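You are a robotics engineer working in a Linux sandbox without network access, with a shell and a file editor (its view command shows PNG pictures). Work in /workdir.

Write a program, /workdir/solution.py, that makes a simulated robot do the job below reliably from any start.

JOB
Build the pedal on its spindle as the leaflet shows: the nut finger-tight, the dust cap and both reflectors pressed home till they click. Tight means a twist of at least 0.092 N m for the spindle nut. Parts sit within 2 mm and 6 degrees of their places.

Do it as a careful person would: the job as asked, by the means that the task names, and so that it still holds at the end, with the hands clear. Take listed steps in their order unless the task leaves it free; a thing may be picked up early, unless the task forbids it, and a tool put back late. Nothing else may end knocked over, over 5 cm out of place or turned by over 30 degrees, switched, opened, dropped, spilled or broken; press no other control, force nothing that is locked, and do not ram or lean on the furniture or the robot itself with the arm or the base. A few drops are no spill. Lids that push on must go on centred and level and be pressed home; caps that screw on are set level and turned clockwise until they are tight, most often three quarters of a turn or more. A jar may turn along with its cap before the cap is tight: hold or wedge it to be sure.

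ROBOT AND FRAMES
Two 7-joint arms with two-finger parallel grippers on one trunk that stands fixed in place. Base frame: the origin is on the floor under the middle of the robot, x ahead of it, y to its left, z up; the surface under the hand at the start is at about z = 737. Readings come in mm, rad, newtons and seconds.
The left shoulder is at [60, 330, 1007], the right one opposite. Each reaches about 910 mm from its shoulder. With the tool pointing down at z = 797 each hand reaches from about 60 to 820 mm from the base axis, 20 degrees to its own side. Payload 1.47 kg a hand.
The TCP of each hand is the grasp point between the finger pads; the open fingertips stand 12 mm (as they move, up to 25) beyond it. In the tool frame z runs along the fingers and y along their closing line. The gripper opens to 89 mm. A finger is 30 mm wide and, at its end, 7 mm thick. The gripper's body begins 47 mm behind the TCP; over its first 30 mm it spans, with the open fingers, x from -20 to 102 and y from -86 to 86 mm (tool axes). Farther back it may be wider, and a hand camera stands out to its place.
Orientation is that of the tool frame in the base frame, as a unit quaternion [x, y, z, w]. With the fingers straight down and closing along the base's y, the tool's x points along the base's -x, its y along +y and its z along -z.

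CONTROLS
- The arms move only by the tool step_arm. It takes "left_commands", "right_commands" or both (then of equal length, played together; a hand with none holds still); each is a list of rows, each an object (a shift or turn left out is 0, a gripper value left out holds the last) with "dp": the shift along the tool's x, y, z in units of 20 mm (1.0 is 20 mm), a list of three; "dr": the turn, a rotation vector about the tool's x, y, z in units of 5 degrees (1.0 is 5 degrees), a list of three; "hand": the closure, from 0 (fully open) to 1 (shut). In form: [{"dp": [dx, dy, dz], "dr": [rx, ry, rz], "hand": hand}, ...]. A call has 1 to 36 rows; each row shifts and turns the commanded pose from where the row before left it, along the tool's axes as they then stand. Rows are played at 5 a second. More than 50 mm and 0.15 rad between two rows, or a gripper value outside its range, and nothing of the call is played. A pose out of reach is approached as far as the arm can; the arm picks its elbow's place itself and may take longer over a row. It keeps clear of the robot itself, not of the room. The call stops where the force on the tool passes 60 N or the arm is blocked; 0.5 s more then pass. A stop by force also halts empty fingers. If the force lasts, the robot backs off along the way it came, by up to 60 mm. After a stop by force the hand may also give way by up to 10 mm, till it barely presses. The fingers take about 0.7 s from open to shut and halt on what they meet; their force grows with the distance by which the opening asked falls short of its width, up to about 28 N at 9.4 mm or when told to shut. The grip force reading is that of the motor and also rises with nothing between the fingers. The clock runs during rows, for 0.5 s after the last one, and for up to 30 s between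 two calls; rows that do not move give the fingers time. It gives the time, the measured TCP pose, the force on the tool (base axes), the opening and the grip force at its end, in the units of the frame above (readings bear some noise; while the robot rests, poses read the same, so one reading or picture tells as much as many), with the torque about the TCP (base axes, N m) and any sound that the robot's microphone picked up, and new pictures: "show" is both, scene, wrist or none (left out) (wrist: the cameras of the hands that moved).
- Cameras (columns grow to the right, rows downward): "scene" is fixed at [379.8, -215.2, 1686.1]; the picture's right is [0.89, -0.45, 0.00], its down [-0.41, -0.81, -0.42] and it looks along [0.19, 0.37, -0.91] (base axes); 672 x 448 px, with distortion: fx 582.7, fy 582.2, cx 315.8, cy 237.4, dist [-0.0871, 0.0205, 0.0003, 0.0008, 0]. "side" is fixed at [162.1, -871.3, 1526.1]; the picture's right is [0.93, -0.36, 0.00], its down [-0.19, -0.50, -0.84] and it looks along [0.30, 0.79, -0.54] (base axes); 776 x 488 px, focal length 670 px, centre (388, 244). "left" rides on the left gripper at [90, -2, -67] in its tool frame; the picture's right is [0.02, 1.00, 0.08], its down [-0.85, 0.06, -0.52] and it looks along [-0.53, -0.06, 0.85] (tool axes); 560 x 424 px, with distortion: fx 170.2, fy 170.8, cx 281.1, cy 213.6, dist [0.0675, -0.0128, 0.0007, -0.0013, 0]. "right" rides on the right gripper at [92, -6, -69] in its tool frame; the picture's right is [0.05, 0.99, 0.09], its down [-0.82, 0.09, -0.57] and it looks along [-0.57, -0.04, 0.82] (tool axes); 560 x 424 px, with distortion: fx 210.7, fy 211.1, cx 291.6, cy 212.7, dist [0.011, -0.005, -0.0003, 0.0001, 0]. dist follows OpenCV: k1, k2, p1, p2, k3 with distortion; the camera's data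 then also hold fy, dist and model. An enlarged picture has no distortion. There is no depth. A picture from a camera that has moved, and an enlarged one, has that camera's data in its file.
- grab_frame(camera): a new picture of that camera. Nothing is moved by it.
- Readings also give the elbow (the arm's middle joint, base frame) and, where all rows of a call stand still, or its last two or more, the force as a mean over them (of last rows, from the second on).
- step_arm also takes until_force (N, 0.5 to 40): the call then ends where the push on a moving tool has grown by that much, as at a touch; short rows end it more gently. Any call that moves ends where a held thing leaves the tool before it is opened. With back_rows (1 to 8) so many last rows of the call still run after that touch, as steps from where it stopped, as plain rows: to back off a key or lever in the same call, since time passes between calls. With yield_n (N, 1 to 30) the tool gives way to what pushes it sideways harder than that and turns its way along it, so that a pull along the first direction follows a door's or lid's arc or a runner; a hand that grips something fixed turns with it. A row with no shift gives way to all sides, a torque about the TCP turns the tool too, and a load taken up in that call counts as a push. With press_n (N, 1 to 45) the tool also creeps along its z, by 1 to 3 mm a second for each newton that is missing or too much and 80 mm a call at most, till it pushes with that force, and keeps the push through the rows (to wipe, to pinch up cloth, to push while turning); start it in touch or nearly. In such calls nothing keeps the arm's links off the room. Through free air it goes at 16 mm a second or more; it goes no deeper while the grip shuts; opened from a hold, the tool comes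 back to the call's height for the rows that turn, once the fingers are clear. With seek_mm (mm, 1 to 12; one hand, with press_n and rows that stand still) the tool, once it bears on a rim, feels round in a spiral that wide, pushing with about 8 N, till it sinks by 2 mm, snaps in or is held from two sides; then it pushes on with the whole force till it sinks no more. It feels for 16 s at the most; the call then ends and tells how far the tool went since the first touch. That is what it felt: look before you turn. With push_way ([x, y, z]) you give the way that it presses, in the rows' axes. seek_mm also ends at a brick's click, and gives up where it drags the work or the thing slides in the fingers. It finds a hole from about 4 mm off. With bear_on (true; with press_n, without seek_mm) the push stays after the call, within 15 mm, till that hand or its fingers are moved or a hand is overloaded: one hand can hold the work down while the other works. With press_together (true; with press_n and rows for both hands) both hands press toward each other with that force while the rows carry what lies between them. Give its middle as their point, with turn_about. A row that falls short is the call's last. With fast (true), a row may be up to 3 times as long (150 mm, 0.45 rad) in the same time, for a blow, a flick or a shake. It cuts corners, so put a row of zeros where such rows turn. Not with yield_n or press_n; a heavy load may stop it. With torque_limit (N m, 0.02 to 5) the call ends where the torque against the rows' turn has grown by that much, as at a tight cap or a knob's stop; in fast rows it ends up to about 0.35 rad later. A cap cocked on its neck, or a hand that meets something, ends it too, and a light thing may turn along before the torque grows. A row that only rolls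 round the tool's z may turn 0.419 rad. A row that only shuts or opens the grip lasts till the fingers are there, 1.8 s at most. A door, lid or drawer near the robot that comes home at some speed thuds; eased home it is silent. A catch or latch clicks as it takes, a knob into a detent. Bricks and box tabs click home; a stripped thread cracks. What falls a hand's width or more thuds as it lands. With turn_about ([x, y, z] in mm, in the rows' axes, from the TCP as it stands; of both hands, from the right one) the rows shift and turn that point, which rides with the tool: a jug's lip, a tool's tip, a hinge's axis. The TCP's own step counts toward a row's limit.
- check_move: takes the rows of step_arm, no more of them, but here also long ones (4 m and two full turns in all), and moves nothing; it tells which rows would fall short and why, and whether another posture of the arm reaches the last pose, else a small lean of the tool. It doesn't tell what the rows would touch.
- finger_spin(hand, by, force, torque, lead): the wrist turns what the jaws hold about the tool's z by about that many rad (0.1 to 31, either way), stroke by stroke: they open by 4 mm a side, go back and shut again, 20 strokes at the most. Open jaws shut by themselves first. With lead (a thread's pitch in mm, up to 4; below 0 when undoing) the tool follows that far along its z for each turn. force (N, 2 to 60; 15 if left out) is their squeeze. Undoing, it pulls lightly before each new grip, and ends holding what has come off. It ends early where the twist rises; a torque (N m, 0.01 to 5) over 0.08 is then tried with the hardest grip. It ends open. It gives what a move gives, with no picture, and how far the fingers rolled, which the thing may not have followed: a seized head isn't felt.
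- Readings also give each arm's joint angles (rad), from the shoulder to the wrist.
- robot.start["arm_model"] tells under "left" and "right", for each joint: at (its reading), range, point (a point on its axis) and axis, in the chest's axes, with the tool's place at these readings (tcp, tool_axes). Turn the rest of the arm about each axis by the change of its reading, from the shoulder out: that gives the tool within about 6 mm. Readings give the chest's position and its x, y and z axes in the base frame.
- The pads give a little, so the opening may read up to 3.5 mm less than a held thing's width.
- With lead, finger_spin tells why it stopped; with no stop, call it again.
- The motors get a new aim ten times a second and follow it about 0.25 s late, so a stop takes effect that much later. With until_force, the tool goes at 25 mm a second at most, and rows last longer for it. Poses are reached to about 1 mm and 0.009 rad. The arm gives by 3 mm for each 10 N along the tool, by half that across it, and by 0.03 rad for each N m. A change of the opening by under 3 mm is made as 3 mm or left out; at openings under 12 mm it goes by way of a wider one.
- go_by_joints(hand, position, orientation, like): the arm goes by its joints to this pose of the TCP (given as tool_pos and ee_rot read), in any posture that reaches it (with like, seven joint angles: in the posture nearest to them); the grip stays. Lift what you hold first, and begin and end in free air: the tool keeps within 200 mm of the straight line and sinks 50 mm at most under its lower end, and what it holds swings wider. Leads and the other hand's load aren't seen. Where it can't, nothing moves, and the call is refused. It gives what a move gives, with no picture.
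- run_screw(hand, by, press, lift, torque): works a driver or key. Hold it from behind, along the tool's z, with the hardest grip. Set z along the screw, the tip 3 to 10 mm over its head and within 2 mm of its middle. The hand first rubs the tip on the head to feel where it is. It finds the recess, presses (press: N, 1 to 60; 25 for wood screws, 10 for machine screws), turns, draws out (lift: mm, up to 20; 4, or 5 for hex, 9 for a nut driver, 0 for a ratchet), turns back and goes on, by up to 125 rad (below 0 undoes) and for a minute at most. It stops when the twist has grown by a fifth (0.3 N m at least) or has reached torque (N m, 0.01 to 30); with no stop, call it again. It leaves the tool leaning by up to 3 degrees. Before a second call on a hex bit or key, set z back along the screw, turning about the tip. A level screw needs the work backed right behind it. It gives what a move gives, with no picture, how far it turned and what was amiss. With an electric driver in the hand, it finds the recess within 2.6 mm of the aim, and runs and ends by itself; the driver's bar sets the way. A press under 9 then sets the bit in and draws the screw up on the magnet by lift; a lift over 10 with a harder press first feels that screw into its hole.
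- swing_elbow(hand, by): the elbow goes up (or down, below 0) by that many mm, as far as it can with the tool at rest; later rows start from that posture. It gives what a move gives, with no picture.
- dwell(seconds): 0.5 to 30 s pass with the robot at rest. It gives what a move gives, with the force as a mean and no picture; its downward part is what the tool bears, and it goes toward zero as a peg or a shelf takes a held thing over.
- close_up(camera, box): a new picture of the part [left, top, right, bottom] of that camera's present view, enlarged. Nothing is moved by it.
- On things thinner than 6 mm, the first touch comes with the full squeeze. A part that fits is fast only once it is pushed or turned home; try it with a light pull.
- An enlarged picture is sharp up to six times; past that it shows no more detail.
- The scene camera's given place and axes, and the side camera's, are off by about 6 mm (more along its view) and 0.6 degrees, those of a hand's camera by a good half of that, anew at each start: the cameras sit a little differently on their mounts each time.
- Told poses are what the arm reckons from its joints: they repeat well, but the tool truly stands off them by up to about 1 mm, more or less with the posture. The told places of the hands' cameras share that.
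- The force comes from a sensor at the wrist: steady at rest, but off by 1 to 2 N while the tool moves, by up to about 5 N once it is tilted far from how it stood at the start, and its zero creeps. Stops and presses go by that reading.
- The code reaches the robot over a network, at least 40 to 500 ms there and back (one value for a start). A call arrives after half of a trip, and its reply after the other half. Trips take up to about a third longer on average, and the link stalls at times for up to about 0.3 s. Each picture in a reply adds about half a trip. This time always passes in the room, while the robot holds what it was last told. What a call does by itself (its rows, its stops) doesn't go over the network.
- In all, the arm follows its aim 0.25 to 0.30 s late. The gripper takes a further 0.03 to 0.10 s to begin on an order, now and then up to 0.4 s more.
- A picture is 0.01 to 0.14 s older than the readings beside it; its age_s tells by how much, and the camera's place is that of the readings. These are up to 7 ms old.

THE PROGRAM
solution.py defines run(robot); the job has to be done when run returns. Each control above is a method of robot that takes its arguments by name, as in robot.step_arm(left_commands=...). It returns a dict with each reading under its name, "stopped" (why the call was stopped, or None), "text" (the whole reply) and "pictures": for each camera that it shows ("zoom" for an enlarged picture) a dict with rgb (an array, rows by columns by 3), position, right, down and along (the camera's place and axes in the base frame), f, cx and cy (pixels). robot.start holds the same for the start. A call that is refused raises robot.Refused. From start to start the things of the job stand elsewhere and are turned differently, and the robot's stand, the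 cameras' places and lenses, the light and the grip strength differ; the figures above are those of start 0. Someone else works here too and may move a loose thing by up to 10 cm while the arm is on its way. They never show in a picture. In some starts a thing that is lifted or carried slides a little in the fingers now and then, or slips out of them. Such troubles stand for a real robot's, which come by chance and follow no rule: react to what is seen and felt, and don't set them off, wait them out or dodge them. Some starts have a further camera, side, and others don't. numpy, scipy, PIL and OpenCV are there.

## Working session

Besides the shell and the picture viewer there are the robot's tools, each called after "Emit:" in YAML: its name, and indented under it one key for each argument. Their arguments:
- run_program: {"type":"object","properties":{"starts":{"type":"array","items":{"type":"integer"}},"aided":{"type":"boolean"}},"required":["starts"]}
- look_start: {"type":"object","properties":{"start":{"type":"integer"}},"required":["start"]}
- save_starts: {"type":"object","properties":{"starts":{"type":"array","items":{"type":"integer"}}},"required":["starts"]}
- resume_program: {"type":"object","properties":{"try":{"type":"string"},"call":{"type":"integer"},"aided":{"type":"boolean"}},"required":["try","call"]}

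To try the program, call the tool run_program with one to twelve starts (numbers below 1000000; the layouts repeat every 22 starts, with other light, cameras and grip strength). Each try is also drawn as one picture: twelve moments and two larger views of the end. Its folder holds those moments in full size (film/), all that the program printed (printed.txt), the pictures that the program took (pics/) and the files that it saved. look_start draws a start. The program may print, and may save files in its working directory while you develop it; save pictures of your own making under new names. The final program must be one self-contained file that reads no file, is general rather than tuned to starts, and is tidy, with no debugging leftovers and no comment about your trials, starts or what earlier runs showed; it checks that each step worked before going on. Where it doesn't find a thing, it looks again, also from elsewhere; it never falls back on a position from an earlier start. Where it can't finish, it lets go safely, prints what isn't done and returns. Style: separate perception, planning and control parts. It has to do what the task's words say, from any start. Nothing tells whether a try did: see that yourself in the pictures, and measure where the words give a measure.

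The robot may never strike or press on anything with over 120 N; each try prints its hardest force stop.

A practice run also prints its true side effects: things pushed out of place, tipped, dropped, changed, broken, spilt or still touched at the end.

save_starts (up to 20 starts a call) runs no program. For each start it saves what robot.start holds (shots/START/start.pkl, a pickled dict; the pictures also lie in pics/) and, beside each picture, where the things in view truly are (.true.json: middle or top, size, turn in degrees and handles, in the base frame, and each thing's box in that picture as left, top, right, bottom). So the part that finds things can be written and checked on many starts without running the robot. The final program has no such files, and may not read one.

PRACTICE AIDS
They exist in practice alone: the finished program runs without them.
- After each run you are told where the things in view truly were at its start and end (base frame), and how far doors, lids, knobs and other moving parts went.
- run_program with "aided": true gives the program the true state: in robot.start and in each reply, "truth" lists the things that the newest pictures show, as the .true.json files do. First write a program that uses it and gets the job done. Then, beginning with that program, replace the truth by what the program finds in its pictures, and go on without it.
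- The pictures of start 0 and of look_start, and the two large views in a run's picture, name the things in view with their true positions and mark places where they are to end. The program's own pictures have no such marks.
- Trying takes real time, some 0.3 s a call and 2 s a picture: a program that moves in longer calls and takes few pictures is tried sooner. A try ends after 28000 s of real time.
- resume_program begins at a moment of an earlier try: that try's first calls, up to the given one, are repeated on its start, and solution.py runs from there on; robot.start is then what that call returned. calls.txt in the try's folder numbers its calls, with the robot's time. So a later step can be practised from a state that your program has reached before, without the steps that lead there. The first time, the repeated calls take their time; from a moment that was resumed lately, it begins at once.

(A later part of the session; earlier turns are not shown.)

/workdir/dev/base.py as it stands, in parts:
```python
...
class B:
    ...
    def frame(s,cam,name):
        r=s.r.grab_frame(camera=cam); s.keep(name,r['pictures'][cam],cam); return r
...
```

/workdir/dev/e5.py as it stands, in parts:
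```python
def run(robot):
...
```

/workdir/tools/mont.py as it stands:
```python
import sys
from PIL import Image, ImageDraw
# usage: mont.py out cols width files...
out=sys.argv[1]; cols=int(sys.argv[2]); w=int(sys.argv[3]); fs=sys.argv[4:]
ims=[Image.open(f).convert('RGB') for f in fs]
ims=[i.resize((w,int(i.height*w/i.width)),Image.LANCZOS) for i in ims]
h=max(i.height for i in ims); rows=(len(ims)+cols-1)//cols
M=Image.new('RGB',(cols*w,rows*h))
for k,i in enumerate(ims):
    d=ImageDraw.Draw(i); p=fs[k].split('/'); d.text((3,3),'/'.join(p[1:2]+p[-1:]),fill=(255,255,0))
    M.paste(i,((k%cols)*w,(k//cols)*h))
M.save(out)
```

```bash
mkdir -p /workdir/src && cd /workdir && cat > src/00_head.py <<'E'
"""Builds a bicycle pedal on its spindle with a two-armed robot.

Parts of this file, each using only those before it:
  geometry    poses and small helpers
  shapes      measured models of the kit and of the gripper
  perception  finds and measures things in the pictures of the hand cameras
  planning    chooses hands, grips and free spots, within reach and clear of other things
  control     moves one arm: free motion, gripping, pushing by feel
  job         the leaflet's steps, each checked and repeated where needed

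Units are mm, degrees and newtons. A pose is a 4 x 4 matrix in the base frame.
"""
import functools
import itertools

import cv2
import numpy as np
from scipy.spatial import cKDTree
from scipy.spatial.transform import Rotation

E
cat > src/10_geometry.py <<'E'

# ---------------------------------------------------------------------------------------------
# Geometry
# ---------------------------------------------------------------------------------------------

UP = np.array([0.0, 0.0, 1.0])


def shift(x=0.0, y=0.0, z=0.0):
    pose = np.eye(4)
    pose[:3, 3] = x, y, z
    return pose


def turn(x=0.0, y=0.0, z=0.0):
    """The pose turned by this rotation vector."""
    pose = np.eye(4)
    pose[:3, :3] = cv2.Rodrigues(np.radians([x, y, z]).astype(float))[0]
    return pose


def nudge(values):
    """The pose given by three shifts and a rotation vector."""
    return shift(*values[:3]) @ turn(*values[3:6])


def inverse(pose):
    return np.linalg.inv(pose)


def place(pose):
    return pose[:3, 3].copy()


def placed(pose, point):
    """The same orientation at another point."""
    pose = pose.copy()
    pose[:3, 3] = point
    return pose


def apply(pose, points):
    return np.asarray(points, float) @ pose[:3, :3].T + pose[:3, 3]


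def about(point, rotation):
    """The motion that turns space about this point."""
    return shift(*point) @ rotation @ shift(*-np.asarray(point, float))


def rotation_vector(pose):
    return Rotation.from_matrix(pose[:3, :3]).as_rotvec(degrees=True)


def length(vectors):
    return np.linalg.norm(vectors, axis=-1)


def unit(vectors):
    return vectors / np.maximum(length(vectors), 1e-9)[..., None]


def dot(a, b):
    return np.sum(a * b, axis=-1)


def angle_between(a, b):
    return np.degrees(np.arctan2(length(np.cross(a, b)), dot(a, b)))


def turn_onto(a, b):
    """The shortest turn that takes direction a to direction b."""
    return turn(*unit(np.cross(a, b)) * angle_between(a, b))


def heading(vector):
    return np.degrees(np.arctan2(vector[1], vector[0]))


def wrapped(angle, period=360.0):
    return (angle + period / 2) % period - period / 2


def tilt(pose):
    return angle_between(pose[:3, 2], UP)

E
cat > src/20_shapes.py <<'E'

# ---------------------------------------------------------------------------------------------
# Shapes
# ---------------------------------------------------------------------------------------------

class Solid:
    """An anticlockwise polygon, revolved about z or, given a span, drawn out along z."""

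    def __init__(self, polygon, span=None, at=np.eye(4), rounding=0.0):
        self.polygon, self.span, self.at, self.rounding = np.array(polygon, float), span, at, rounding
        self.back = inverse(at)
        self.cell = max(0.05, np.ptp(self.polygon, axis=0).max() / 1000)
        self.corner = self.polygon.min(0) - 4 * self.cell
        cells = np.round((self.polygon - self.corner) / self.cell).astype(np.int32)
        self.grid = np.zeros(cells.max(0)[::-1] + 4, np.uint8)
        cv2.fillPoly(self.grid, [cells], 1)

    def scaled(self, scale):
        return Solid(self.polygon * scale, self.span and tuple(np.multiply(self.span, scale)),
                     placed(self.at, place(self.at) * scale), self.rounding * scale)

    def contains(self, points):
        x, y, z = np.moveaxis(apply(self.back, points), -1, 0)
        u, v = (x, y) if self.span else (np.hypot(x, y), z)
        col = np.clip((u - self.corner[0]) / self.cell + 0.5, 0, self.grid.shape[1] - 1).astype(int)
        row = np.clip((v - self.corner[1]) / self.cell + 0.5, 0, self.grid.shape[0] - 1).astype(int)
        inside = self.grid[row, col] > 0
        return inside & (z > self.span[0]) & (z < self.span[1]) if self.span else inside

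    def segments(self):
        """Straight edges as (start, end, normal of one face, normal of the other, is drawn)."""
        ends = np.roll(self.polygon, -1, 0)
        normals = unit((ends - self.polygon)[:, ::-1] * [1, -1])
        for a, b, normal, before in zip(self.polygon, ends, normals, np.roll(normals, 1, 0)):
            if self.span:
                low, high = self.span
                yield [*a, low], [*b, low], [*normal, 0], -UP, True
                yield [*a, high], [*b, high], [*normal, 0], UP, True
                yield [*a, low], [*a, high], [*normal, 0], [*before, 0], normal @ before < 0.8
                continue
            step = np.pi / 24
            for phi in np.arange(48) * step:
                def spun(point, offset):
                    return point[0] * np.cos(phi + offset), point[0] * np.sin(phi + offset), point[1]
                if a[0] > 0:
                    outer = a[0] / np.cos(step / 2), a[1]
                    yield spun(outer, -step / 2), spun(outer, step / 2), spun(normal, 0), spun(before, 0), True
                if normal[0] > 0.1:
                    yield spun(a, 0), spun(b, 0), spun(normal, -step / 2), spun(normal, step / 2), False


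class Shape:
    """Solids joined into one rigid thing, with points along its edges."""

    def __init__(self, solids, spacing=2.0):
        self.solids, self.spacing = solids, spacing
        rows = []
        for solid in solids:
            own = []
            for a, b, first, second, drawn in solid.segments():
                a, b = np.array(a), np.array(b)
                count = int(np.ceil(length(b - a) / spacing))
                own += [[*a + (b - a) * (i + 0.5) / count, *b - a, *first, *second, drawn, solid.rounding]
                        for i in range(count)]
            own = np.array(own)
            own[:, :12] = (own[:, :12].reshape(-1, 4, 3) @ solid.at[:3, :3].T).reshape(-1, 12)
            own[:, :3] += place(solid.at)
            point, first, second = own[:, :3], own[:, 6:9], own[:, 9:12]
            probes = np.array([point + 0.3 * first - 0.15 * second, point + 0.3 * second - 0.15 * first])
            covered = np.zeros(len(own), bool)
            for other in solids:
                if other is not solid:
                    covered |= other.contains(probes).any(0)
            own[solid.contains(probes).any(0), 13] = 0  # hollow edges are sharp
            rows.append(own[~covered])
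        rows = np.vstack(rows)
        self.points, self.tangents = rows[:, :3], unit(rows[:, 3:6])
        self.first, self.second = rows[:, 6:9], rows[:, 9:12]
        self.drawn, self.rounding = rows[:, 12] > 0, rows[:, 13:]
        self.low, self.high = self.points.min(0), self.points.max(0)
        self.middle = (self.low + self.high) / 2
        self.radius = length(self.points - self.middle).max()

    def scaled(self, scale):
        return Shape([solid.scaled(scale) for solid in self.solids], self.spacing)

    def contains(self, points):
        return np.any([solid.contains(points) for solid in self.solids], axis=0)

    def hides(self, points, eye):
        """Which points this shape hides from the eye; both are given in its own frame."""
        way = unit(eye - points)
        along = dot(self.middle - points, way)
        chord = np.sqrt(np.maximum(self.radius ** 2 - length(self.middle - points) ** 2 + along ** 2, 0))
        near, far = np.maximum(along - chord, 0.2), np.minimum(along + chord, length(eye - points))
        crossing = far > near
        steps = near[crossing, None] + (far - near)[crossing, None] * np.linspace(0, 1, 28) ** 1.7
        hidden = np.zeros(len(points), bool)
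        hidden[crossing] = self.contains(points[crossing, None] + steps[..., None] * way[crossing, None]).any(1)
        return hidden

    def outline(self, eye):
        """The edges that show from the eye: points, tangents and which of them are contours."""
        front = [dot(normal, eye - self.points) > 0 for normal in (self.first, self.second)]
        contour = front[0] != front[1]
        shown = np.flatnonzero(contour | (self.drawn & front[0]))
        outward = unit(self.first + self.second)
        shown = shown[~self.hides(self.points[shown] + 0.15 * outward[shown], eye)]
        points, tangents, outward, contour = self.points[shown], self.tangents[shown], outward[shown], contour[shown]
        across = unit(np.cross(tangents, eye - points))
        across *= np.sign(dot(across, outward))[:, None]
        inset = outward / dot(outward, self.first[shown])[:, None] - np.where(contour[:, None], across, outward)
        return points - self.rounding[shown] * inset, tangents, contour


def box(x, y, z, **options):
    """A cuboid; each extent is a pair, or a number for the same on both sides."""
    x, y, z = [(-e, e) if np.isscalar(e) else tuple(sorted(e)) for e in (x, y, z)]
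    return Solid([(x[0], y[0]), (x[1], y[0]), (x[1], y[1]), (x[0], y[1])], z, **options)


def hexagon(flats):
    return [flats / np.sqrt(3) * np.array([np.cos(a), np.sin(a)]) for a in np.arange(6) * np.pi / 3]


def rounded_rectangle(half, low, high, radius):
    centres = [(half - radius, high - radius), (radius - half, high - radius),
               (radius - half, low + radius), (half - radius, low + radius)]
    return [np.add(centre, radius * np.array([np.cos(a), np.sin(a)]))
            for i, centre in enumerate(centres) for a in np.radians(90 * i + np.linspace(0, 90, 6))]

E
cat > dev/meas.py <<'E'
# offline measuring bench
import sys,glob,pickle
exec(open('/workdir/src/00_head.py').read()+open('/workdir/src/10_geometry.py').read()+open('/workdir/src/20_shapes.py').read())
from PIL import Image
np.set_printoptions(precision=2,suppress=True,linewidth=200)
class V:
    def __init__(s,f):
        d=pickle.load(open(f,'rb')); p=d['pic']; s.name=f; s.hand=h=d['cam']; s.st=d['st']
        s.rgb=p['rgb']; s.img=s.rgb.astype(np.float32); s.f=p['f']; s.c=np.array([p['cx'],p['cy']])
        s.tool=np.eye(4); s.tool[:3,:3]=Rotation.from_quat(s.st[h+'_ee_rot']).as_matrix(); s.tool[:3,3]=s.st[h+'_tool_pos']
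        s.told=np.eye(4); s.told[:3,:3]=Rotation.from_matrix(np.array([p['right'],p['down'],p['along']]).T).as_matrix(); s.told[:3,3]=p['position']
        s.w=s.st[h+'_gripper_width']; s.pic=p
    def cam(s,corr): return s.tool@nudge(corr)@inverse(s.tool)@s.told
    def proj(s,cam,P):
        q=apply(inverse(cam),P); return q[:,:2]/q[:,2:]*s.f+s.c-0.5,q[:,2]
def match(v,uv,n,reach):
    step=np.maximum(reach/8,0.35); k=np.arange(-9,10)
    img=cv2.GaussianBlur(v.img,(0,0),max(.6,float(np.median(step))*.7))
    t=n[:,::-1]*[1,-1]; prof=0
    for o in(-2,0,2):
        q=(uv[:,None]+o*t[:,None]+(k*step[:,None])[...,None]*n[:,None]).astype(np.float32)
        prof=prof+cv2.remap(img,q[...,0],q[...,1],cv2.INTER_LINEAR,borderMode=cv2.BORDER_REPLICATE)/3
    g=length(prof[:,2:]-prof[:,:-2])/(2*step[:,None]); k=k[1:-1]
    pk=np.zeros_like(g); pk[:,1:-1]=g[:,1:-1]*((g[:,1:-1]>=g[:,2:])&(g[:,1:-1]>g[:,:-2]))
    j=np.argmax(np.sqrt(pk)*np.exp(-.5*(k/6)**2),1); i=np.arange(len(uv)); s=pk[i,j]; j=np.clip(j,1,len(k)-2)
    a,b,c=g[i,j-1],g[i,j],g[i,j+1]
    off=(k[j]+np.clip(.5*(a-c)/np.minimum(a-2*b+c,-1e-6),-.5,.5))*step
    return off,s**2/(s**2+2.5**2)
def solve(params,sig,items,reaches,verbose=True,crease=.4):
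    """items: list of (view, fn(params)->(shape,pose,corr,occluders))"""
    keys=[k for k in sig]; x0=np.concatenate([np.atleast_1d(params[k]).astype(float) for k in keys])
    sg=np.concatenate([np.broadcast_to(sig[k],np.atleast_1d(params[k]).shape) for k in keys]).astype(float)
    def unpack(x):
        P=dict(params);i=0
        for k in keys:
            n=np.size(params[k]); P[k]=x[i:i+n].copy() if np.ndim(params[k]) else float(x[i]); i+=n
        return P
    x=x0.copy(); free=np.flatnonzero(sg>0)
    for reach in reaches:
        P=unpack(x); Ps=[]
        for j in free:
            y=x.copy(); e=min(sg[j],1)*2e-2; y[j]+=e; Ps.append((unpack(y),e))
        Js=[];rs=[];ws=[];dbg=[]
        for v,fn in items:
            sh,T,corr,occ=fn(P); cam=v.cam(corr); eye=apply(inverse(T),place(cam))
            pts,tan,con=sh.outline(eye); W=apply(T,pts)
            uv,z=v.proj(cam,W); H_,W_=v.img.shape[:2]
            ok=(z>10)&(uv>4).all(1)&(uv<[W_-5,H_-5]).all(1)
            for s2,T2 in occ: ok[ok]=~s2.hides(apply(inverse(T2),W[ok]),apply(inverse(T2),place(cam)))
            pts,tan,con,uv,z=pts[ok],tan[ok],con[ok],uv[ok],z[ok]
            if len(uv)<3: dbg.append(None); continue
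            d=v.proj(cam,apply(T,pts+.1*tan))[0]-uv; n=unit(d[:,::-1]*[1,-1]); k=z/v.f
            off,w=match(v,uv,n,reach/k); r=off*k
            c=np.maximum(reach,2.8*k)
            w=w*np.where(con,1,crease)/(1+(r/(c*.35))**2)**2/(0.05**2+(.4*k)**2)
            J=[]
            for Q,e in Ps:
                s2,T2,c2,_=fn(Q); cam2=v.cam(c2); p2=pts
                if s2 is not sh:
                    o=s2.outline(eye); dd,ii=cKDTree(np.hstack([o[0],o[1]*3])).query(np.hstack([pts,tan*3])); dl=o[0][ii]-pts
                    dl-=dot(dl,tan)[:,None]*tan; dl[length(dl)>4*e*max(1,1)]=0; p2=pts+dl
                J.append(dot(v.proj(cam2,apply(T2,p2))[0]-uv,n)*k/e)
            Js.append(np.array(J).T);rs.append(r);ws.append(w);dbg.append((uv,n,off,r,w))
        J=np.vstack(Js);r=np.concatenate(rs);w=np.concatenate(ws)/10
        A=J.T@(J*w[:,None])+np.diag(sg[free]**-2.)
        x[free]+=np.linalg.solve(A,J.T@(w*r)+(x0-x)[free]/sg[free]**2)
    sd=np.zeros(len(x)); sd[free]=np.sqrt(np.diag(np.linalg.inv(A)))
    P=unpack(x); S=unpack(sd)
    if verbose:
        print('med',np.round([np.median(abs(d[3])) if d else -1 for d in dbg],3).tolist())
        print('  '.join(f"{k}={np.round(P[k],4 if k[0]=='s' else 2)}±{np.round(S[k],4 if k[0]=='s' else 2)}" for k in keys))
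    return P,dbg
def draw(items,dbg,out,cols=3,z=1.2):
    ims=[]
    for (v,_),d in zip(items,dbg):
        im=cv2.resize(v.rgb,None,fx=z,fy=z,interpolation=cv2.INTER_CUBIC)
        if d:
            for uv,n,off,r,w in zip(*d):
                p=((uv+.5)*z-.5); cv2.circle(im,tuple(np.round(p*16).astype(int)),12,(0,255,0) if abs(r)<.15 else (255,255,0) if abs(r)<.3 else (255,0,0),-1,cv2.LINE_AA,4)
        ims.append(im)
    while len(ims)%cols: ims.append(ims[0]*0)
    Image.fromarray(np.vstack([np.hstack(ims[i:i+cols]) for i in range(0,len(ims),cols)])).save(out)
def cached(f):
    import inspect
    names=list(inspect.signature(f).parameters); g=functools.lru_cache(400)(f)
    return lambda P,**k:g(*[k[n] if n in k else P[n] for n in names])
def scl(s): return np.diag([s,s,s,1.])
E
cat > dev/m0.py <<'E'
exec(open('/workdir/dev/meas.py').read())
for run in('016_start0','016_start10'):
  for h in('left','right'):
    for f in sorted(glob.glob(f'/workdir/runs/{run}/{h}_?_wide.pkl')+glob.glob(f'/workdir/runs/{run}/{h}_0_*.pkl')):
        v=V(f); M=inverse(v.tool)@v.told
        print(f[-22:],place(M),rotation_vector(M),v.f,v.c,v.st[h+'_ee_rot'])
print({k:x for k,x in v.pic.items() if k!='rgb'})
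E
python3 dev/m0.py
```

```text
tart0/left_0_block.pkl [ 90.5   -2.17 -66.12] [-21.47 -27.95  85.38] 578.9 [260. 250.] [-0.499, 0.866, -0.001, 0.002]
art0/left_0_collar.pkl [ 90.41  -2.12 -66.22] [-21.47 -27.95  85.36] 1531.1 [222.3 362.6] [-0.499, 0.866, -0.001, 0.002]
_start0/left_0_gre.pkl [ 90.27  -2.16 -66.12] [-21.47 -27.95  85.36] 1571.9 [ 534.  1787.7] [-0.499, 0.866, -0.001, 0.002]
_start0/left_0_red.pkl [ 90.41  -2.12 -66.12] [-21.47 -27.95  85.36] 2584.0 [-389.2 -410.9] [-0.499, 0.866, -0.001, 0.002]
_start0/left_0_tip.pkl [ 90.41  -2.12 -66.12] [-21.46 -27.95  85.36] 1759.6 [265.4 -35.3] [-0.499, 0.866, -0.001, 0.002]
start0/left_0_wide.pkl [ 90.41  -2.12 -66.12] [-21.47 -27.94  85.35] 180.6 [278.9 211.9] [-0.499, 0.866, -0.001, 0.002]
start0/left_0_wide.pkl [ 90.41  -2.12 -66.12] [-21.47 -27.94  85.35] 180.6 [278.9 211.9] [-0.499, 0.866, -0.001, 0.002]
start0/left_1_wide.pkl [ 90.18  -1.61 -66.38] [-21.42 -27.94  85.42] 180.6 [278.9 211.9] [0.966, -0.258, -0.001, 0.0]
start0/left_2_wide.pkl [ 90.29  -1.76 -66.34] [-21.6  -28.12  85.4 ] 180.6 [278.9 211.9] [0.866, 0.501, 0.001, 0.001]
start0/left_3_wide.pkl [ 90.63  -1.84 -66.19] [-21.59 -27.86  85.36] 180.6 [278.9 211.9] [0.943, -0.254, 0.209, 0.057]
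start0/left_4_wide.pkl [ 90.41  -2.08 -66.42] [-21.48 -27.87  85.33] 180.6 [278.9 211.9] [0.749, -0.627, -0.164, -0.137]
art0/right_0_block.pkl [ 91.12  -5.33 -69.47] [-23.89 -30.37  82.49] 580.5 [207.5 278.9] [0.501, 0.866, 0.0, -0.002]
rt0/right_0_collar.pkl [ 91.09  -5.46 -69.57] [-23.89 -30.37  82.5 ] 1505.2 [ 91.6 432. ] [0.501, 0.866, 0.0, -0.002]
start0/right_0_gre.pkl [ 91.09  -5.46 -69.57] [-23.89 -30.38  82.5 ] 2689.2 [1008.1  -42.2] [0.501, 0.866, 0.0, -0.002]
start0/right_0_red.pkl [ 91.09  -5.46 -69.57] [-23.89 -30.37  82.5 ] 1481.7 [-694.9 1484.1] [0.501, 0.866, 0.0, -0.002]
start0/right_0_tip.pkl [ 91.04  -5.38 -69.57] [-23.89 -30.37  82.5 ] 1773.1 [49.6 56.1] [0.501, 0.866, 0.0, -0.002]
tart0/right_0_wide.pkl [ 91.09  -5.46 -69.57] [-23.89 -30.37  82.5 ] 206.5 [291.7 210.3] [0.501, 0.866, 0.0, -0.002]
tart0/right_0_wide.pkl [ 91.09  -5.46 -69.57] [-23.89 -30.37  82.5 ] 206.5 [291.7 210.3] [0.501, 0.866, 0.0, -0.002]
tart0/right_1_wide.pkl [ 91.54  -5.65 -69.53] [-23.99 -30.25  82.53] 206.5 [291.7 210.3] [0.966, 0.258, 0.001, 0.0]
tart0/right_2_wide.pkl [ 91.28  -5.6  -69.44] [-24.02 -30.11  82.54] 206.5 [291.7 210.3] [0.866, -0.499, 0.001, 0.0]
tart0/right_3_wide.pkl [ 91.23  -5.65 -69.45] [-24.06 -30.28  82.48] 206.5 [291.7 210.3] [0.943, 0.251, 0.21, -0.056]
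tart0/right_4_wide.pkl [ 91.26  -5.39 -69.68] [-24.02 -30.35  82.58] 206.5 [291.7 210.3] [0.749, 0.628, -0.163, 0.137]
art10/left_0_block.pkl [ 87.9   -1.74 -63.25] [-26.85 -23.15  90.36] 564.3 [315.9 248.4] [-0.501, 0.866, 0.0, -0.001]
rt10/left_0_collar.pkl [ 87.9   -1.74 -63.25] [-26.85 -23.15  90.36] 1485.4 [371.5 354. ] [-0.501, 0.866, 0.0, -0.001]
start10/left_0_gre.pkl [ 87.9   -1.74 -63.25] [-26.85 -23.15  90.36] 2670.1 [-124.3 -415.2] [-0.501, 0.866, 0.0, -0.001]
start10/left_0_red.pkl [ 87.9   -1.74 -63.25] [-26.85 -23.15  90.36] 1845.2 [ 769.6 1802.8] [-0.501, 0.866, 0.0, -0.001]
start10/left_0_tip.pkl [ 87.9   -1.74 -63.25] [-26.85 -23.15  90.36] 1681.2 [387.5 -36.2] [-0.501, 0.866, 0.0, -0.001]
tart10/left_0_wide.pkl [ 87.9   -1.74 -63.25] [-26.85 -23.15  90.36] 219.1 [274.5 212.4] [-0.501, 0.866, 0.0, -0.001]
tart10/left_0_wide.pkl [ 87.9   -1.74 -63.25] [-26.85 -23.15  90.36] 219.1 [274.5 212.4] [-0.501, 0.866, 0.0, -0.001]
tart10/left_1_wide.pkl [ 88.03  -1.71 -63.06] [-27.07 -23.18  90.39] 219.1 [274.5 212.4] [0.966, -0.257, 0.002, 0.0]
tart10/left_2_wide.pkl [ 87.77  -1.91 -62.95] [-26.91 -23.23  90.38] 219.1 [274.5 212.4] [0.866, 0.501, -0.001, 0.0]
tart10/left_3_wide.pkl [ 87.94  -1.72 -62.9 ] [-26.92 -23.32  90.24] 219.1 [274.5 212.4] [0.943, -0.251, 0.209, 0.057]
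tart10/left_4_wide.pkl [ 88.08  -2.07 -62.88] [-26.89 -23.11  90.32] 219.1 [274.5 212.4] [0.747, -0.628, -0.166, -0.14]
rt10/right_0_block.pkl [ 87.54  -3.04 -67.07] [-27.59 -21.7   86.9 ] 574.0 [284.8 253.1] [0.501, 0.865, -0.001, -0.002]
t10/right_0_collar.pkl [ 87.4   -3.01 -67.07] [-27.59 -21.71  86.9 ] 1524.6 [293.2 369.7] [0.501, 0.865, -0.001, -0.002]
tart10/right_0_gre.pkl [ 87.4   -3.01 -67.07] [-27.59 -21.71  86.9 ] 1598.9 [-437.9 1388. ] [0.501, 0.865, -0.001, -0.002]
tart10/right_0_red.pkl [ 87.45  -3.09 -67.07] [-27.59 -21.71  86.9 ] 2390.1 [1326.1 -147.7] [0.501, 0.865, -0.001, -0.002]
tart10/right_0_tip.pkl [ 87.45  -3.09 -67.07] [-27.58 -21.71  86.9 ] 1709.1 [254.4  -6.4] [0.501, 0.865, -0.001, -0.002]
art10/right_0_wide.pkl [ 87.4   -3.01 -67.07] [-27.59 -21.71  86.9 ] 175.1 [282.  211.2] [0.501, 0.865, -0.001, -0.002]
art10/right_0_wide.pkl [ 87.4   -3.01 -67.07] [-27.59 -21.71  86.9 ] 175.1 [282.  211.2] [0.501, 0.865, -0.001, -0.002]
art10/right_1_wide.pkl [ 87.62  -2.73 -67.2 ] [-27.63 -21.69  86.84] 175.1 [282.  211.2] [0.966, 0.259, 0.0, 0.0]
art10/right_2_wide.pkl [ 87.71  -2.73 -67.84] [-27.62 -21.58  86.92] 175.1 [282.  211.2] [0.866, -0.499, -0.001, -0.001]
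art10/right_3_wide.pkl [ 87.44  -2.75 -67.18] [-27.52 -21.71  86.85] 175.1 [282.  211.2] [0.944, 0.252, 0.207, -0.055]
art10/right_4_wide.pkl [ 87.47  -2.83 -67.63] [-27.57 -21.58  86.8 ] 175.1 [282.  211.2] [0.75, 0.626, -0.165, 0.139]
{'position': array([617.5, 101.9, 934.5]), 'right': array([ 0.99, -0.13,  0.04]), 'down': array([-0.11, -0.54,  0.83]), 'along': array([-0.08, -0.83, -0.55]), 'f': 175.1, 'cx': 282.0, 'cy': 211.2, 'age_s': 0.047}
```

```bash
cd /workdir && cat >> dev/meas.py <<'E'
def load(run):
    vs={f.split('/')[-1][:-4]:V(f) for f in sorted(glob.glob(f'/workdir/runs/{run}/*.pkl')) if not f.endswith('start.pkl')}
    for h in('left','right'):
        M=np.mean([inverse(v.tool)@v.told for v in vs.values() if v.hand==h],0); M[:3,:3]=Rotation.from_matrix(M[:3,:3]).as_matrix()
        for v in vs.values():
            if v.hand==h: v.tool=v.told@inverse(M)
    T={}
    for t in pickle.load(open(f'/workdir/runs/{run}/start.pkl','rb'))['truth']: T.setdefault(t['name'],[]).append(t)
    return vs,T
def tpose(t,dy=0): return np.array([*t['centre'][:2],t['foot_top_z'][0],0,0,t['yaw']+dy])
def pose6(p): return shift(*p[:3])@turn(p[3],p[4])@turn(z=p[5])
E
cat > dev/m1.py <<'E'
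exec(open('/workdir/dev/meas.py').read())
@cached
def spindle(bh,br,cr,cz,lz,jr,tr,tz,tc):
    return Shape([box(50,50,(0,bh),rounding=br),Solid([(0,bh),(7,bh),(7,cz-2),(cr,cz-2),(cr,cz),(jr,cz),(jr,lz),(tr,tz),(tr,133-tc),(tr-tc,133),(0,133)])])
@cached
def ring(r0,r1): return Shape([Solid([(r0,-.2),(r1,-.2),(r1,0),(r0,0)])])
res={}
for run,s in(('016_start0',.997),('016_start10',.982)):
  vs,T=load(run)
  for h in('left','right'):
    P=dict(bh=30,br=1.,cr=11,cz=42,lz=56,jr=5.9,tr=3.9,tz=123,tc=1.,s=s,corr=np.zeros(6),pose=tpose(T['spindle block'][0],90))
    print(run,h,P['pose'])
    fn=lambda P:(spindle(P),pose6(P['pose'])@scl(P['s']),P['corr'],[])
    items=[(vs[f'{h}_{k}_block'],fn) for k in range(5)]
    P,d=solve(P,dict(corr=[4,4,4,.4,.4,.4],pose=[1,1,1,.1,.1,1],s=.003,bh=3),items,[6,6,4,4,3,2,1.5,1,.6])
    items+=[(vs[f'{h}_{k}_{n}'],fn) for n in('collar','tip') for k in range(5)]
    P,d=solve(P,dict(corr=[4,4,4,.4,.4,.4],pose=[2,2,2,.2,.2,1],s=.003,bh=3,br=.5,cr=1,cz=2,lz=2,jr=.5,tr=.3,tz=2,tc=.5),items,[2,1.5,1.5,1,1,.6,.5,.4,.3])
    draw(items[::2],d[::2],f'/tmp/d_{run}_{h}.png'); res[run,h]=P
pickle.dump(res,open('/tmp/m1.pkl','wb'))
E
time python3 dev/m1.py
```

```text
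016_start0 left [600.  19. 749.   0.   0.   6.]
med [0.21, 0.134, 0.231, 0.095, 0.129]
corr=[ 0.78  1.04 -2.64  0.26 -0.19 -0.1 ]±[0.1  0.05 0.1  0.02 0.04 0.03]  pose=[600.23  18.55 748.79  -0.09  -0.02   6.03]±[0.04 0.04 0.24 0.03 0.02 0.05]  s=0.9953±0.0012  bh=26.35±0.15
med [0.183, 0.119, 0.172, 0.072, 0.109, 0.102, 0.083, 0.078, 0.068, 0.087, 0.082, 0.078, 0.083, 0.076, 0.079]
corr=[ 0.71  1.04 -2.72  0.24 -0.15 -0.11]±[0.06 0.03 0.06 0.01 0.03 0.02]  pose=[600.2   18.52 748.95  -0.11   0.01   6.03]±[0.03 0.02 0.17 0.01 0.01 0.04]  s=0.9951±0.001  bh=25.64±0.24  br=0.32±0.3  cr=11.04±0.02  cz=39.18±0.13  lz=54.65±0.18  jr=5.78±0.02  tr=3.96±0.01  tz=123.6±0.11  tc=0.99±0.03
016_start0 right [600.  19. 749.   0.   0.   6.]
med [0.305, 0.284, 0.285, 0.332, 0.223]
corr=[ 3.3   1.35 -7.07  0.19  0.39  0.15]±[0.16 0.07 0.16 0.03 0.06 0.04]  pose=[599.32  18.61 749.3   -0.16   0.03   5.85]±[0.05 0.05 0.34 0.04 0.03 0.06]  s=0.9958±0.0017  bh=31.47±0.22
med [0.274, 0.282, 0.311, 0.361, 0.177, 0.098, 0.131, 0.095, 0.107, 0.074, 0.083, 0.099, 0.069, 0.085, 0.11]
corr=[ 3.58  1.25 -7.05  0.02  0.44  0.12]±[0.09 0.03 0.1  0.02 0.04 0.02]  pose=[599.29  18.5  748.25  -0.18   0.     5.71]±[0.04 0.04 0.24 0.02 0.02 0.05]  s=0.9958±0.0015  bh=32.5±0.27  br=0.89±0.31  cr=11.3±0.03  cz=43.64±0.19  lz=55.38±0.36  jr=5.98±0.02  tr=3.73±0.02  tz=120.21±0.24  tc=0.53±0.04
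016_start10 left [602.  66. 749.   0.   0.  -1.]
med [0.174, 0.091, 0.163, 0.132, 0.14]
corr=[ 1.69  1.87 -0.66 -0.21  0.28  0.  ]±[0.1  0.05 0.12 0.02 0.05 0.03]  pose=[599.92  66.47 748.4    0.02   0.27  -0.76]±[0.04 0.03 0.24 0.02 0.02 0.05]  s=0.978±0.0013  bh=26.42±0.16
med [0.13, 0.09, 0.113, 0.122, 0.082, 0.077, 0.092, 0.08, 0.104, 0.098, 0.069, 0.112, 0.062, 0.107, 0.07]
corr=[ 1.66  1.91 -0.66 -0.2   0.31 -0.01]±[0.07 0.03 0.07 0.01 0.03 0.02]  pose=[599.85  66.5  748.27   0.03   0.31  -0.74]±[0.03 0.02 0.16 0.01 0.02 0.04]  s=0.9802±0.001  bh=26.47±0.21  br=1.52±0.25  cr=11.05±0.02  cz=39.11±0.12  lz=54.38±0.22  jr=5.83±0.02  tr=3.72±0.02  tz=122.85±0.11  tc=0.75±0.03
016_start10 right [602.  66. 749.   0.   0.  -1.]
med [0.265, 0.082, 0.126, 0.118, 0.153]
corr=[ 0.04  0.9  -5.33  0.2   0.09  0.24]±[0.1  0.05 0.11 0.02 0.04 0.03]  pose=[601.59  66.34 750.05  -0.     0.02  -0.74]±[0.04 0.04 0.24 0.03 0.02 0.05]  s=0.9762±0.0012  bh=26.62±0.16
med [0.163, 0.1, 0.118, 0.104, 0.091, 0.1, 0.101, 0.093, 0.113, 0.101, 0.103, 0.046, 0.069, 0.109, 0.072]
corr=[-0.19  0.85 -5.69  0.18  0.15  0.22]±[0.07 0.03 0.06 0.01 0.03 0.02]  pose=[601.45  66.24 750.61  -0.03   0.06  -0.69]±[0.03 0.02 0.16 0.01 0.02 0.03]  s=0.9774±0.0009  bh=26.67±0.22  br=1.76±0.27  cr=11.04±0.02  cz=39.01±0.13  lz=53.91±0.25  jr=5.71±0.02  tr=3.81±0.02  tz=123.06±0.12  tc=0.84±0.03
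real	0m36.300s
user	0m38.332s
sys	0m1.310s
```

View /tmp/d_016_start10_left.png

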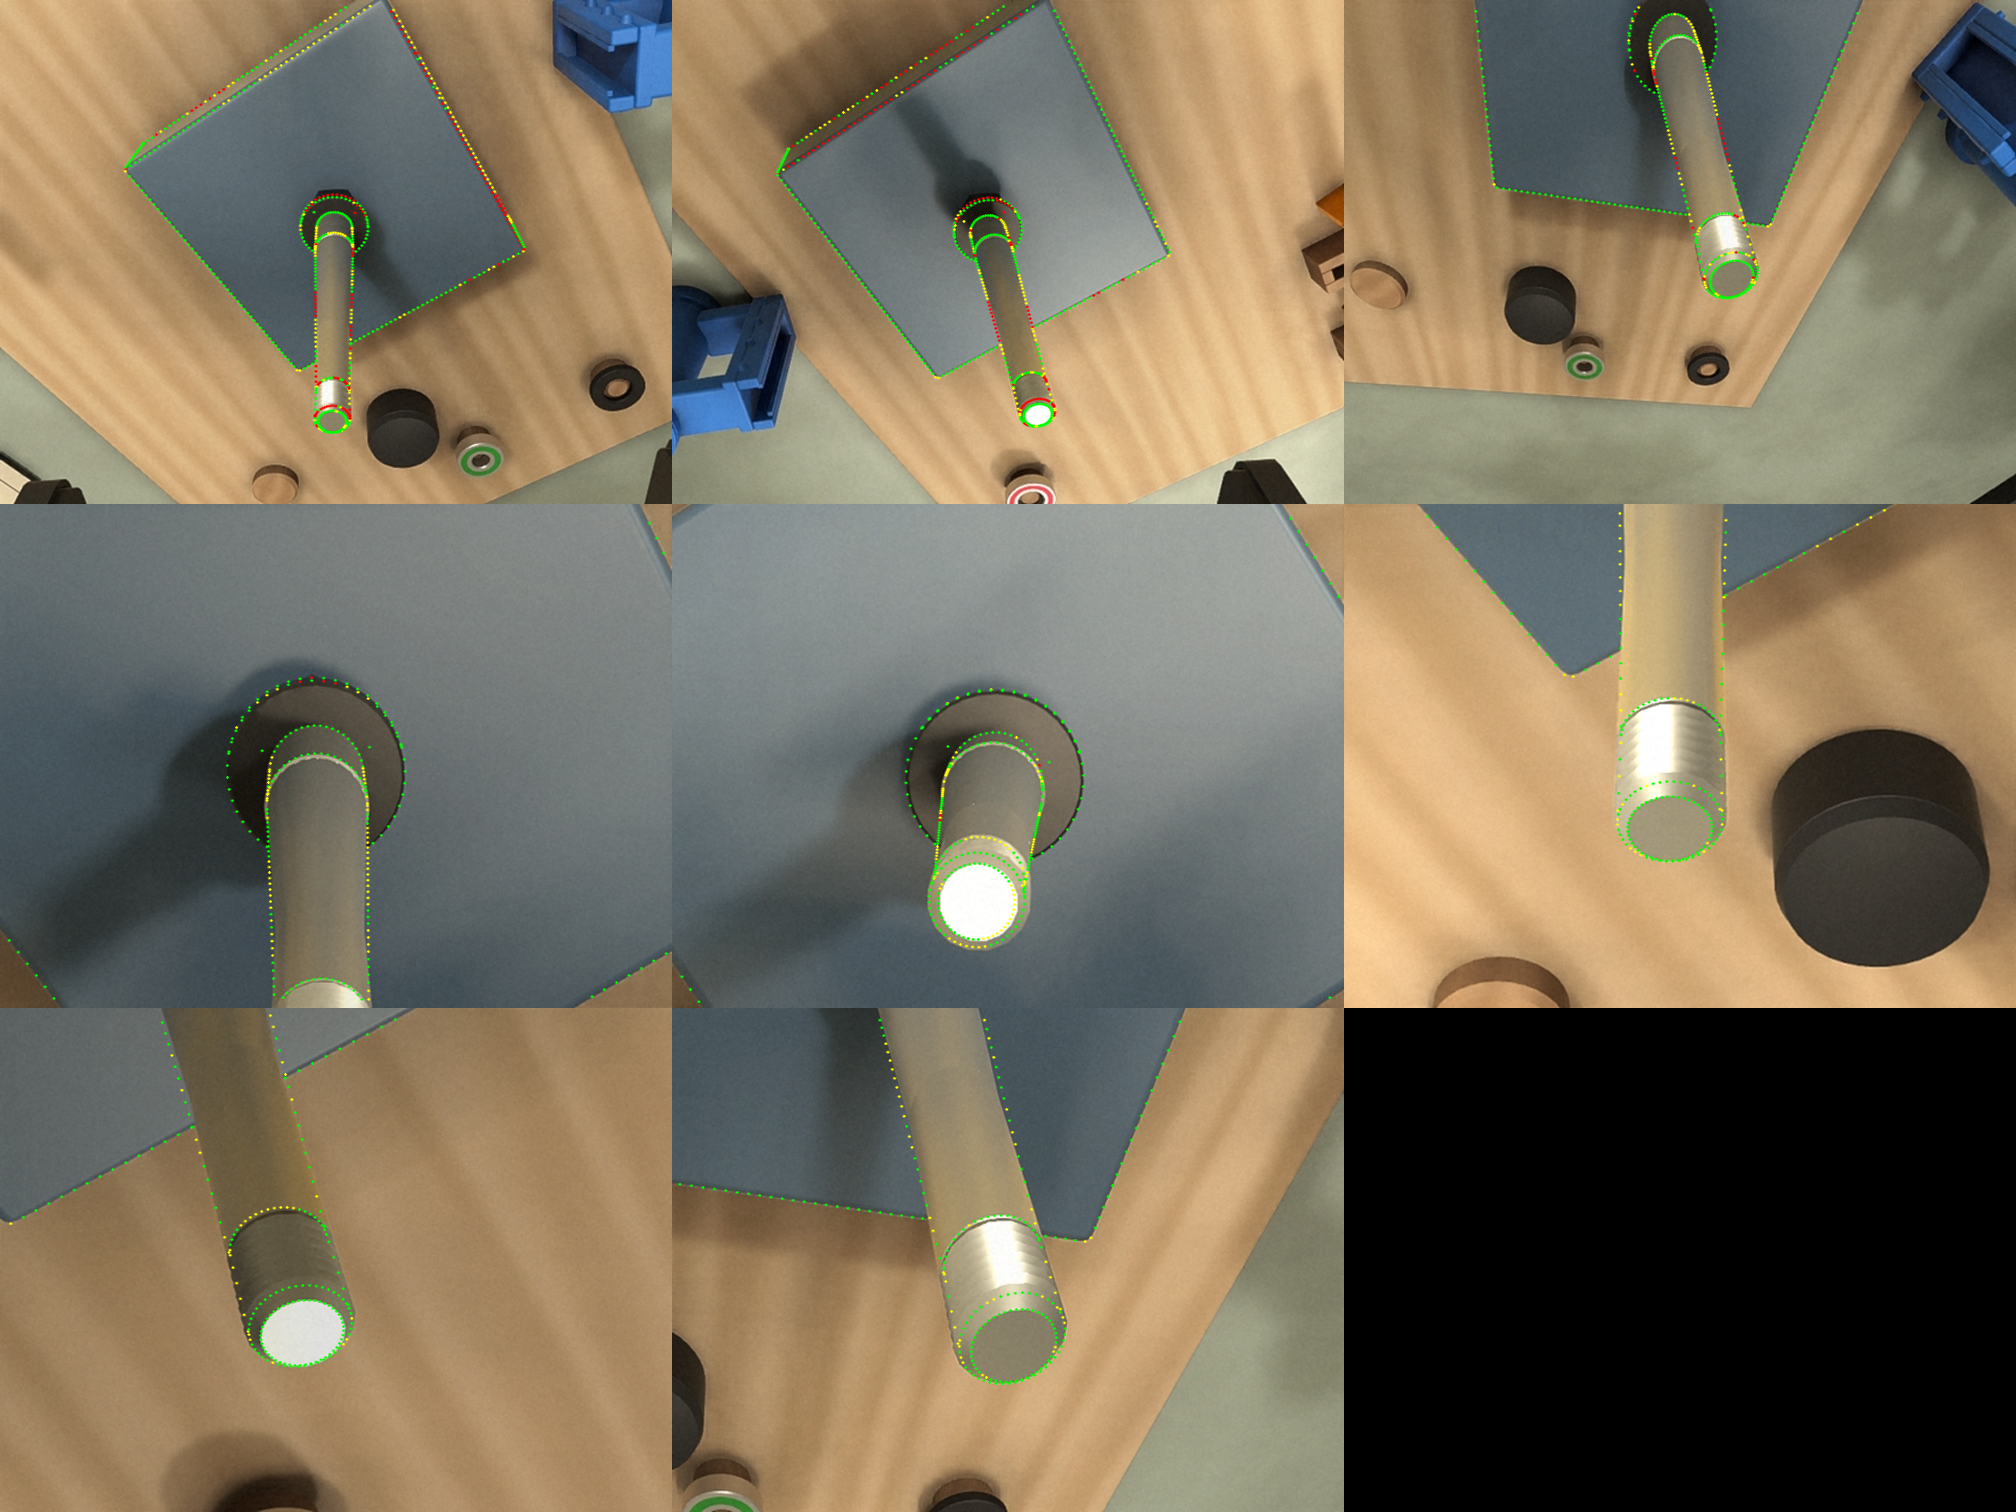

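```bash
cd /workdir && cat > dev/m1.py <<'E'
exec(open('/workdir/dev/meas.py').read())
@cached
def spindle(bh,br,cr,cz,ct,lz,jr,tr,kz,kr,tz,tc):
    return Shape([box(50,50,(0,bh),rounding=br),Solid(hexagon(15),(bh,cz-ct)),Solid([(0,cz-ct),(cr,cz-ct),(cr,cz),(jr,cz),(jr,lz),(kr,kz),(tr,tz),(tr,133-tc),(tr-tc,133),(0,133)])])
res={}
for run,s in(('016_start0',.997),('016_start10',.982)):
  vs,T=load(run)
  for h in('left','right'):
    P=dict(bh=26,br=1.,cr=11,cz=39,ct=3,lz=54,jr=5.8,tr=3.9,kz=105,kr=4,tz=123,tc=1.,s=s,corr=np.zeros(6),pose=tpose(T['spindle block'][0],90))
    print(run,h,P['pose'])
    fn=lambda P:(spindle(P),pose6(P['pose'])@scl(P['s']),P['corr'],[])
    items=[(vs[f'{h}_{k}_block'],fn) for k in range(5)]
    P,d=solve(P,dict(corr=[4,4,4,.4,.4,.4],pose=[1,1,1,.1,.1,1],s=.002),items,[8,6,6,4,4,3,2,1.5,1,.6])
    items+=[(vs[f'{h}_{k}_{n}'],fn) for n in('collar','tip') for k in range(5)]
    P,d=solve(P,dict(corr=[4,4,4,.4,.4,.4],pose=[2,2,2,.2,.2,1],s=.002,bh=1,br=.5,cr=1,cz=1,ct=1,lz=2,jr=.5,tr=.3,kz=10,kr=.3,tz=2,tc=.5),items,[1,1,.6,.6,.5,.4,.3])
    draw(items[::2],d[::2],f'/tmp/d_{run}_{h}.png'); res[run,h]=P
pickle.dump(res,open('/tmp/m1.pkl','wb'))
E
python3 dev/m1.py
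cat > dev/m2.py <<'E'
exec(open('/workdir/dev/meas.py').read())
res=pickle.load(open('/tmp/m1.pkl','rb'))
def ext(w): return np.interp(w,[0,5,13,24,32,45,60,75,89],[24.5,24.8,25.2,25.2,24.8,23.6,21.2,17.3,12.3])
@cached
def finger(pw,pe,pl,pr,pt,fw,fl,fr,ft,bw,be,bt):
    at=turn(x=90)  # polygon (x,z); span along -y
    return Shape([Solid(rounded_rectangle(pw,-pl,-pe,pr),(0,pt),at),Solid(rounded_rectangle(fw,-fl,0,fr)[:12]+[(-fw,-fl),(fw,-fl)],(pt,ft),at),Solid(rounded_rectangle(bw,-70,-be,6),(ft,bt),at)])
P=dict(pw=14,pe=1,pl=48,pr=3,pt=2,fw=15,fl=50,fr=3,ft=7,bw=10,be=13,bt=13,e30=ext(30),e89=ext(88.7))
items=[];sig={}
for run in('016_start0','016_start10'):
  vs,T=load(run)
  for h in('left','right'):
    k='c'+run[9:]+h[0]; P[k]=res[run,h]['corr']; sig[k]=[.3,.3,.5,.06,.06,.06]
    for n,sides in(('f30',(0,180)),('f89_-1',(0,)),('f89_1',(180,))):
        v=vs[f'{h}_{n}']
        for a in sides:
            items.append((v,lambda P,v=v,a=a,k=k:(finger(P),v.tool@turn(z=a)@shift(0,-v.w/2,P['e30' if v.w<50 else 'e89']),P[k],[])))
Q,d=solve(P,dict(e30=1e-3),items,[1]); draw(items[:8],d[:8],'/tmp/d0.png',4,.9)
sig.update(pw=1,pe=1,pl=3,pr=1,pt=1,fw=1,fl=3,fr=1,ft=1,bw=2,be=3,bt=2,e30=1,e89=1)
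P,d=solve(P,sig,items,[2,2,1.5,1.5,1,1,.7,.5,.4,.3]); draw(items[:8],d[:8],'/tmp/d1.png',4,.9)
pickle.dump(P,open('/tmp/m2.pkl','wb'))
E
python3 dev/m2.py; python3 tools/mont.py /tmp/m1.png 1 2000 /tmp/d0.png /tmp/d1.png
```

```text
016_start0 left [600.  19. 749.   0.   0.   6.]
med [0.141, 0.113, 0.141, 0.072, 0.089]
corr=[ 0.62  1.06 -2.86  0.26 -0.09 -0.12]±[0.08 0.04 0.09 0.02 0.03 0.02]  pose=[600.23  18.54 749.17  -0.09  -0.02   6.05]±[0.04 0.04 0.22 0.02 0.02 0.05]  s=0.9958±0.001
med [0.117, 0.096, 0.128, 0.068, 0.076, 0.067, 0.068, 0.055, 0.055, 0.051, 0.077, 0.079, 0.048, 0.054, 0.055]
corr=[ 0.7   1.01 -2.72  0.23 -0.15 -0.1 ]±[0.05 0.02 0.05 0.01 0.02 0.01]  pose=[600.18  18.53 748.94  -0.11   0.02   6.02]±[0.02 0.02 0.15 0.01 0.01 0.03]  s=0.9952±0.0009  bh=26.44±0.26  br=1.31±0.32  cr=11.01±0.02  cz=39.51±0.13  ct=2.72±0.2  lz=55.21±0.17  jr=5.95±0.02  tr=4.02±0.01  kz=101.65±0.22  kr=3.96±0.02  tz=123.91±0.09  tc=1.05±0.03
016_start0 right [600.  19. 749.   0.   0.   6.]
med [0.265, 0.292, 0.257, 0.285, 0.235]
corr=[ 2.21  1.28 -4.67  0.04  1.51 -0.43]±[0.12 0.06 0.14 0.03 0.04 0.03]  pose=[599.35  18.59 749.43  -0.33  -0.2    6.04]±[0.05 0.05 0.29 0.03 0.03 0.06]  s=1.0011±0.0013
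med [0.194, 0.22, 0.193, 0.285, 0.278, 0.113, 0.121, 0.105, 0.121, 0.087, 0.078, 0.097, 0.067, 0.113, 0.124]
corr=[ 3.59  1.15 -3.75 -0.12  1.14 -0.23]±[0.09 0.03 0.1  0.02 0.04 0.02]  pose=[599.39  18.65 746.99  -0.3   -0.17   5.85]±[0.03 0.03 0.21 0.02 0.02 0.04]  s=1.0003±0.0011  bh=28.17±0.23  br=0.86±0.25  cr=10.99±0.03  cz=40.93±0.21  ct=4.2±0.27  lz=54.7±0.41  jr=5.85±0.02  tr=3.95±0.02  kz=104.11±0.27  kr=4.04±0.02  tz=121.9±0.25  tc=0.92±0.04
016_start10 left [602.  66. 749.   0.   0.  -1.]
med [0.134, 0.074, 0.102, 0.093, 0.097]
corr=[ 1.57  1.92 -0.79 -0.19  0.38 -0.02]±[0.08 0.04 0.09 0.02 0.03 0.02]  pose=[599.94  66.49 748.45   0.04   0.26  -0.73]±[0.04 0.03 0.21 0.02 0.02 0.05]  s=0.9801±0.001
med [0.112, 0.072, 0.087, 0.086, 0.084, 0.059, 0.055, 0.053, 0.054, 0.05, 0.063, 0.061, 0.052, 0.059, 0.075]
corr=[ 1.85  1.87 -0.61 -0.22  0.26  0.02]±[0.05 0.02 0.05 0.01 0.03 0.01]  pose=[599.86  66.51 747.9    0.07   0.32  -0.76]±[0.02 0.02 0.14 0.01 0.01 0.03]  s=0.9805±0.0009  bh=26.7±0.2  br=1.49±0.24  cr=11.02±0.02  cz=39.51±0.13  ct=2.73±0.21  lz=55.14±0.17  jr=5.97±0.02  tr=4.04±0.01  kz=102.85±0.18  kr=3.93±0.02  tz=123.76±0.09  tc=1.09±0.03
016_start10 right [602.  66. 749.   0.   0.  -1.]
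med [0.18, 0.079, 0.096, 0.082, 0.096]
corr=[-0.25  0.84 -5.73  0.18  0.25  0.26]±[0.08 0.04 0.09 0.02 0.03 0.02]  pose=[601.59  66.32 750.47   0.    -0.    -0.75]±[0.04 0.03 0.21 0.02 0.02 0.05]  s=0.9786±0.001
med [0.134, 0.073, 0.096, 0.071, 0.059, 0.069, 0.075, 0.055, 0.035, 0.049, 0.078, 0.047, 0.064, 0.044, 0.047]
corr=[-0.1   0.89 -5.65  0.19  0.13  0.21]±[0.05 0.02 0.05 0.01 0.02 0.01]  pose=[601.48  66.25 750.28  -0.02   0.05  -0.69]±[0.02 0.02 0.14 0.01 0.01 0.03]  s=0.9777±0.0009  bh=26.86±0.21  br=1.69±0.26  cr=11.01±0.02  cz=39.54±0.13  ct=2.77±0.2  lz=55.11±0.22  jr=5.97±0.02  tr=4.03±0.01  kz=101.66±0.24  kr=3.97±0.02  tz=123.77±0.11  tc=1.07±0.02
med [0.169, 0.39, 0.378, 0.364, 0.358, 0.465, 0.25, 0.275, 0.118, 0.361, 0.272, 0.339, 0.295, 0.146, 0.34, 0.355]
e30=24.9±0.0
med [0.038, 0.033, 0.032, 0.025, 0.079, 0.082, 0.154, 0.131, 0.041, 0.025, 0.042, 0.039, 0.058, 0.049, 0.036, 0.03]
c0l=[ 0.3   0.85 -3.03  0.24 -0.16 -0.09]±[0.05 0.02 0.24 0.04 0.06 0.04]  c0r=[ 6.04  1.1  -3.27 -0.14  1.14 -0.2 ]±[0.07 0.02 0.25 0.05 0.06 0.05]  c10l=[ 1.54  1.68 -0.67 -0.2   0.28 -0.04]±[0.05 0.02 0.24 0.04 0.06 0.04]  c10r=[-0.24  1.06 -5.54  0.18  0.13  0.22]±[0.05 0.02 0.24 0.04 0.06 0.04]  pw=14.69±0.05  pe=1.28±0.19  pl=46.96±0.2  pr=2.97±0.19  pt=2.01±0.04  fw=15.83±0.08  fl=48.62±0.19  fr=3.83±0.31  ft=7.0±0.03  bw=7.84±0.12  be=7.88±0.23  bt=13.94±0.06  e30=24.44±0.3  e89=11.99±0.29
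```

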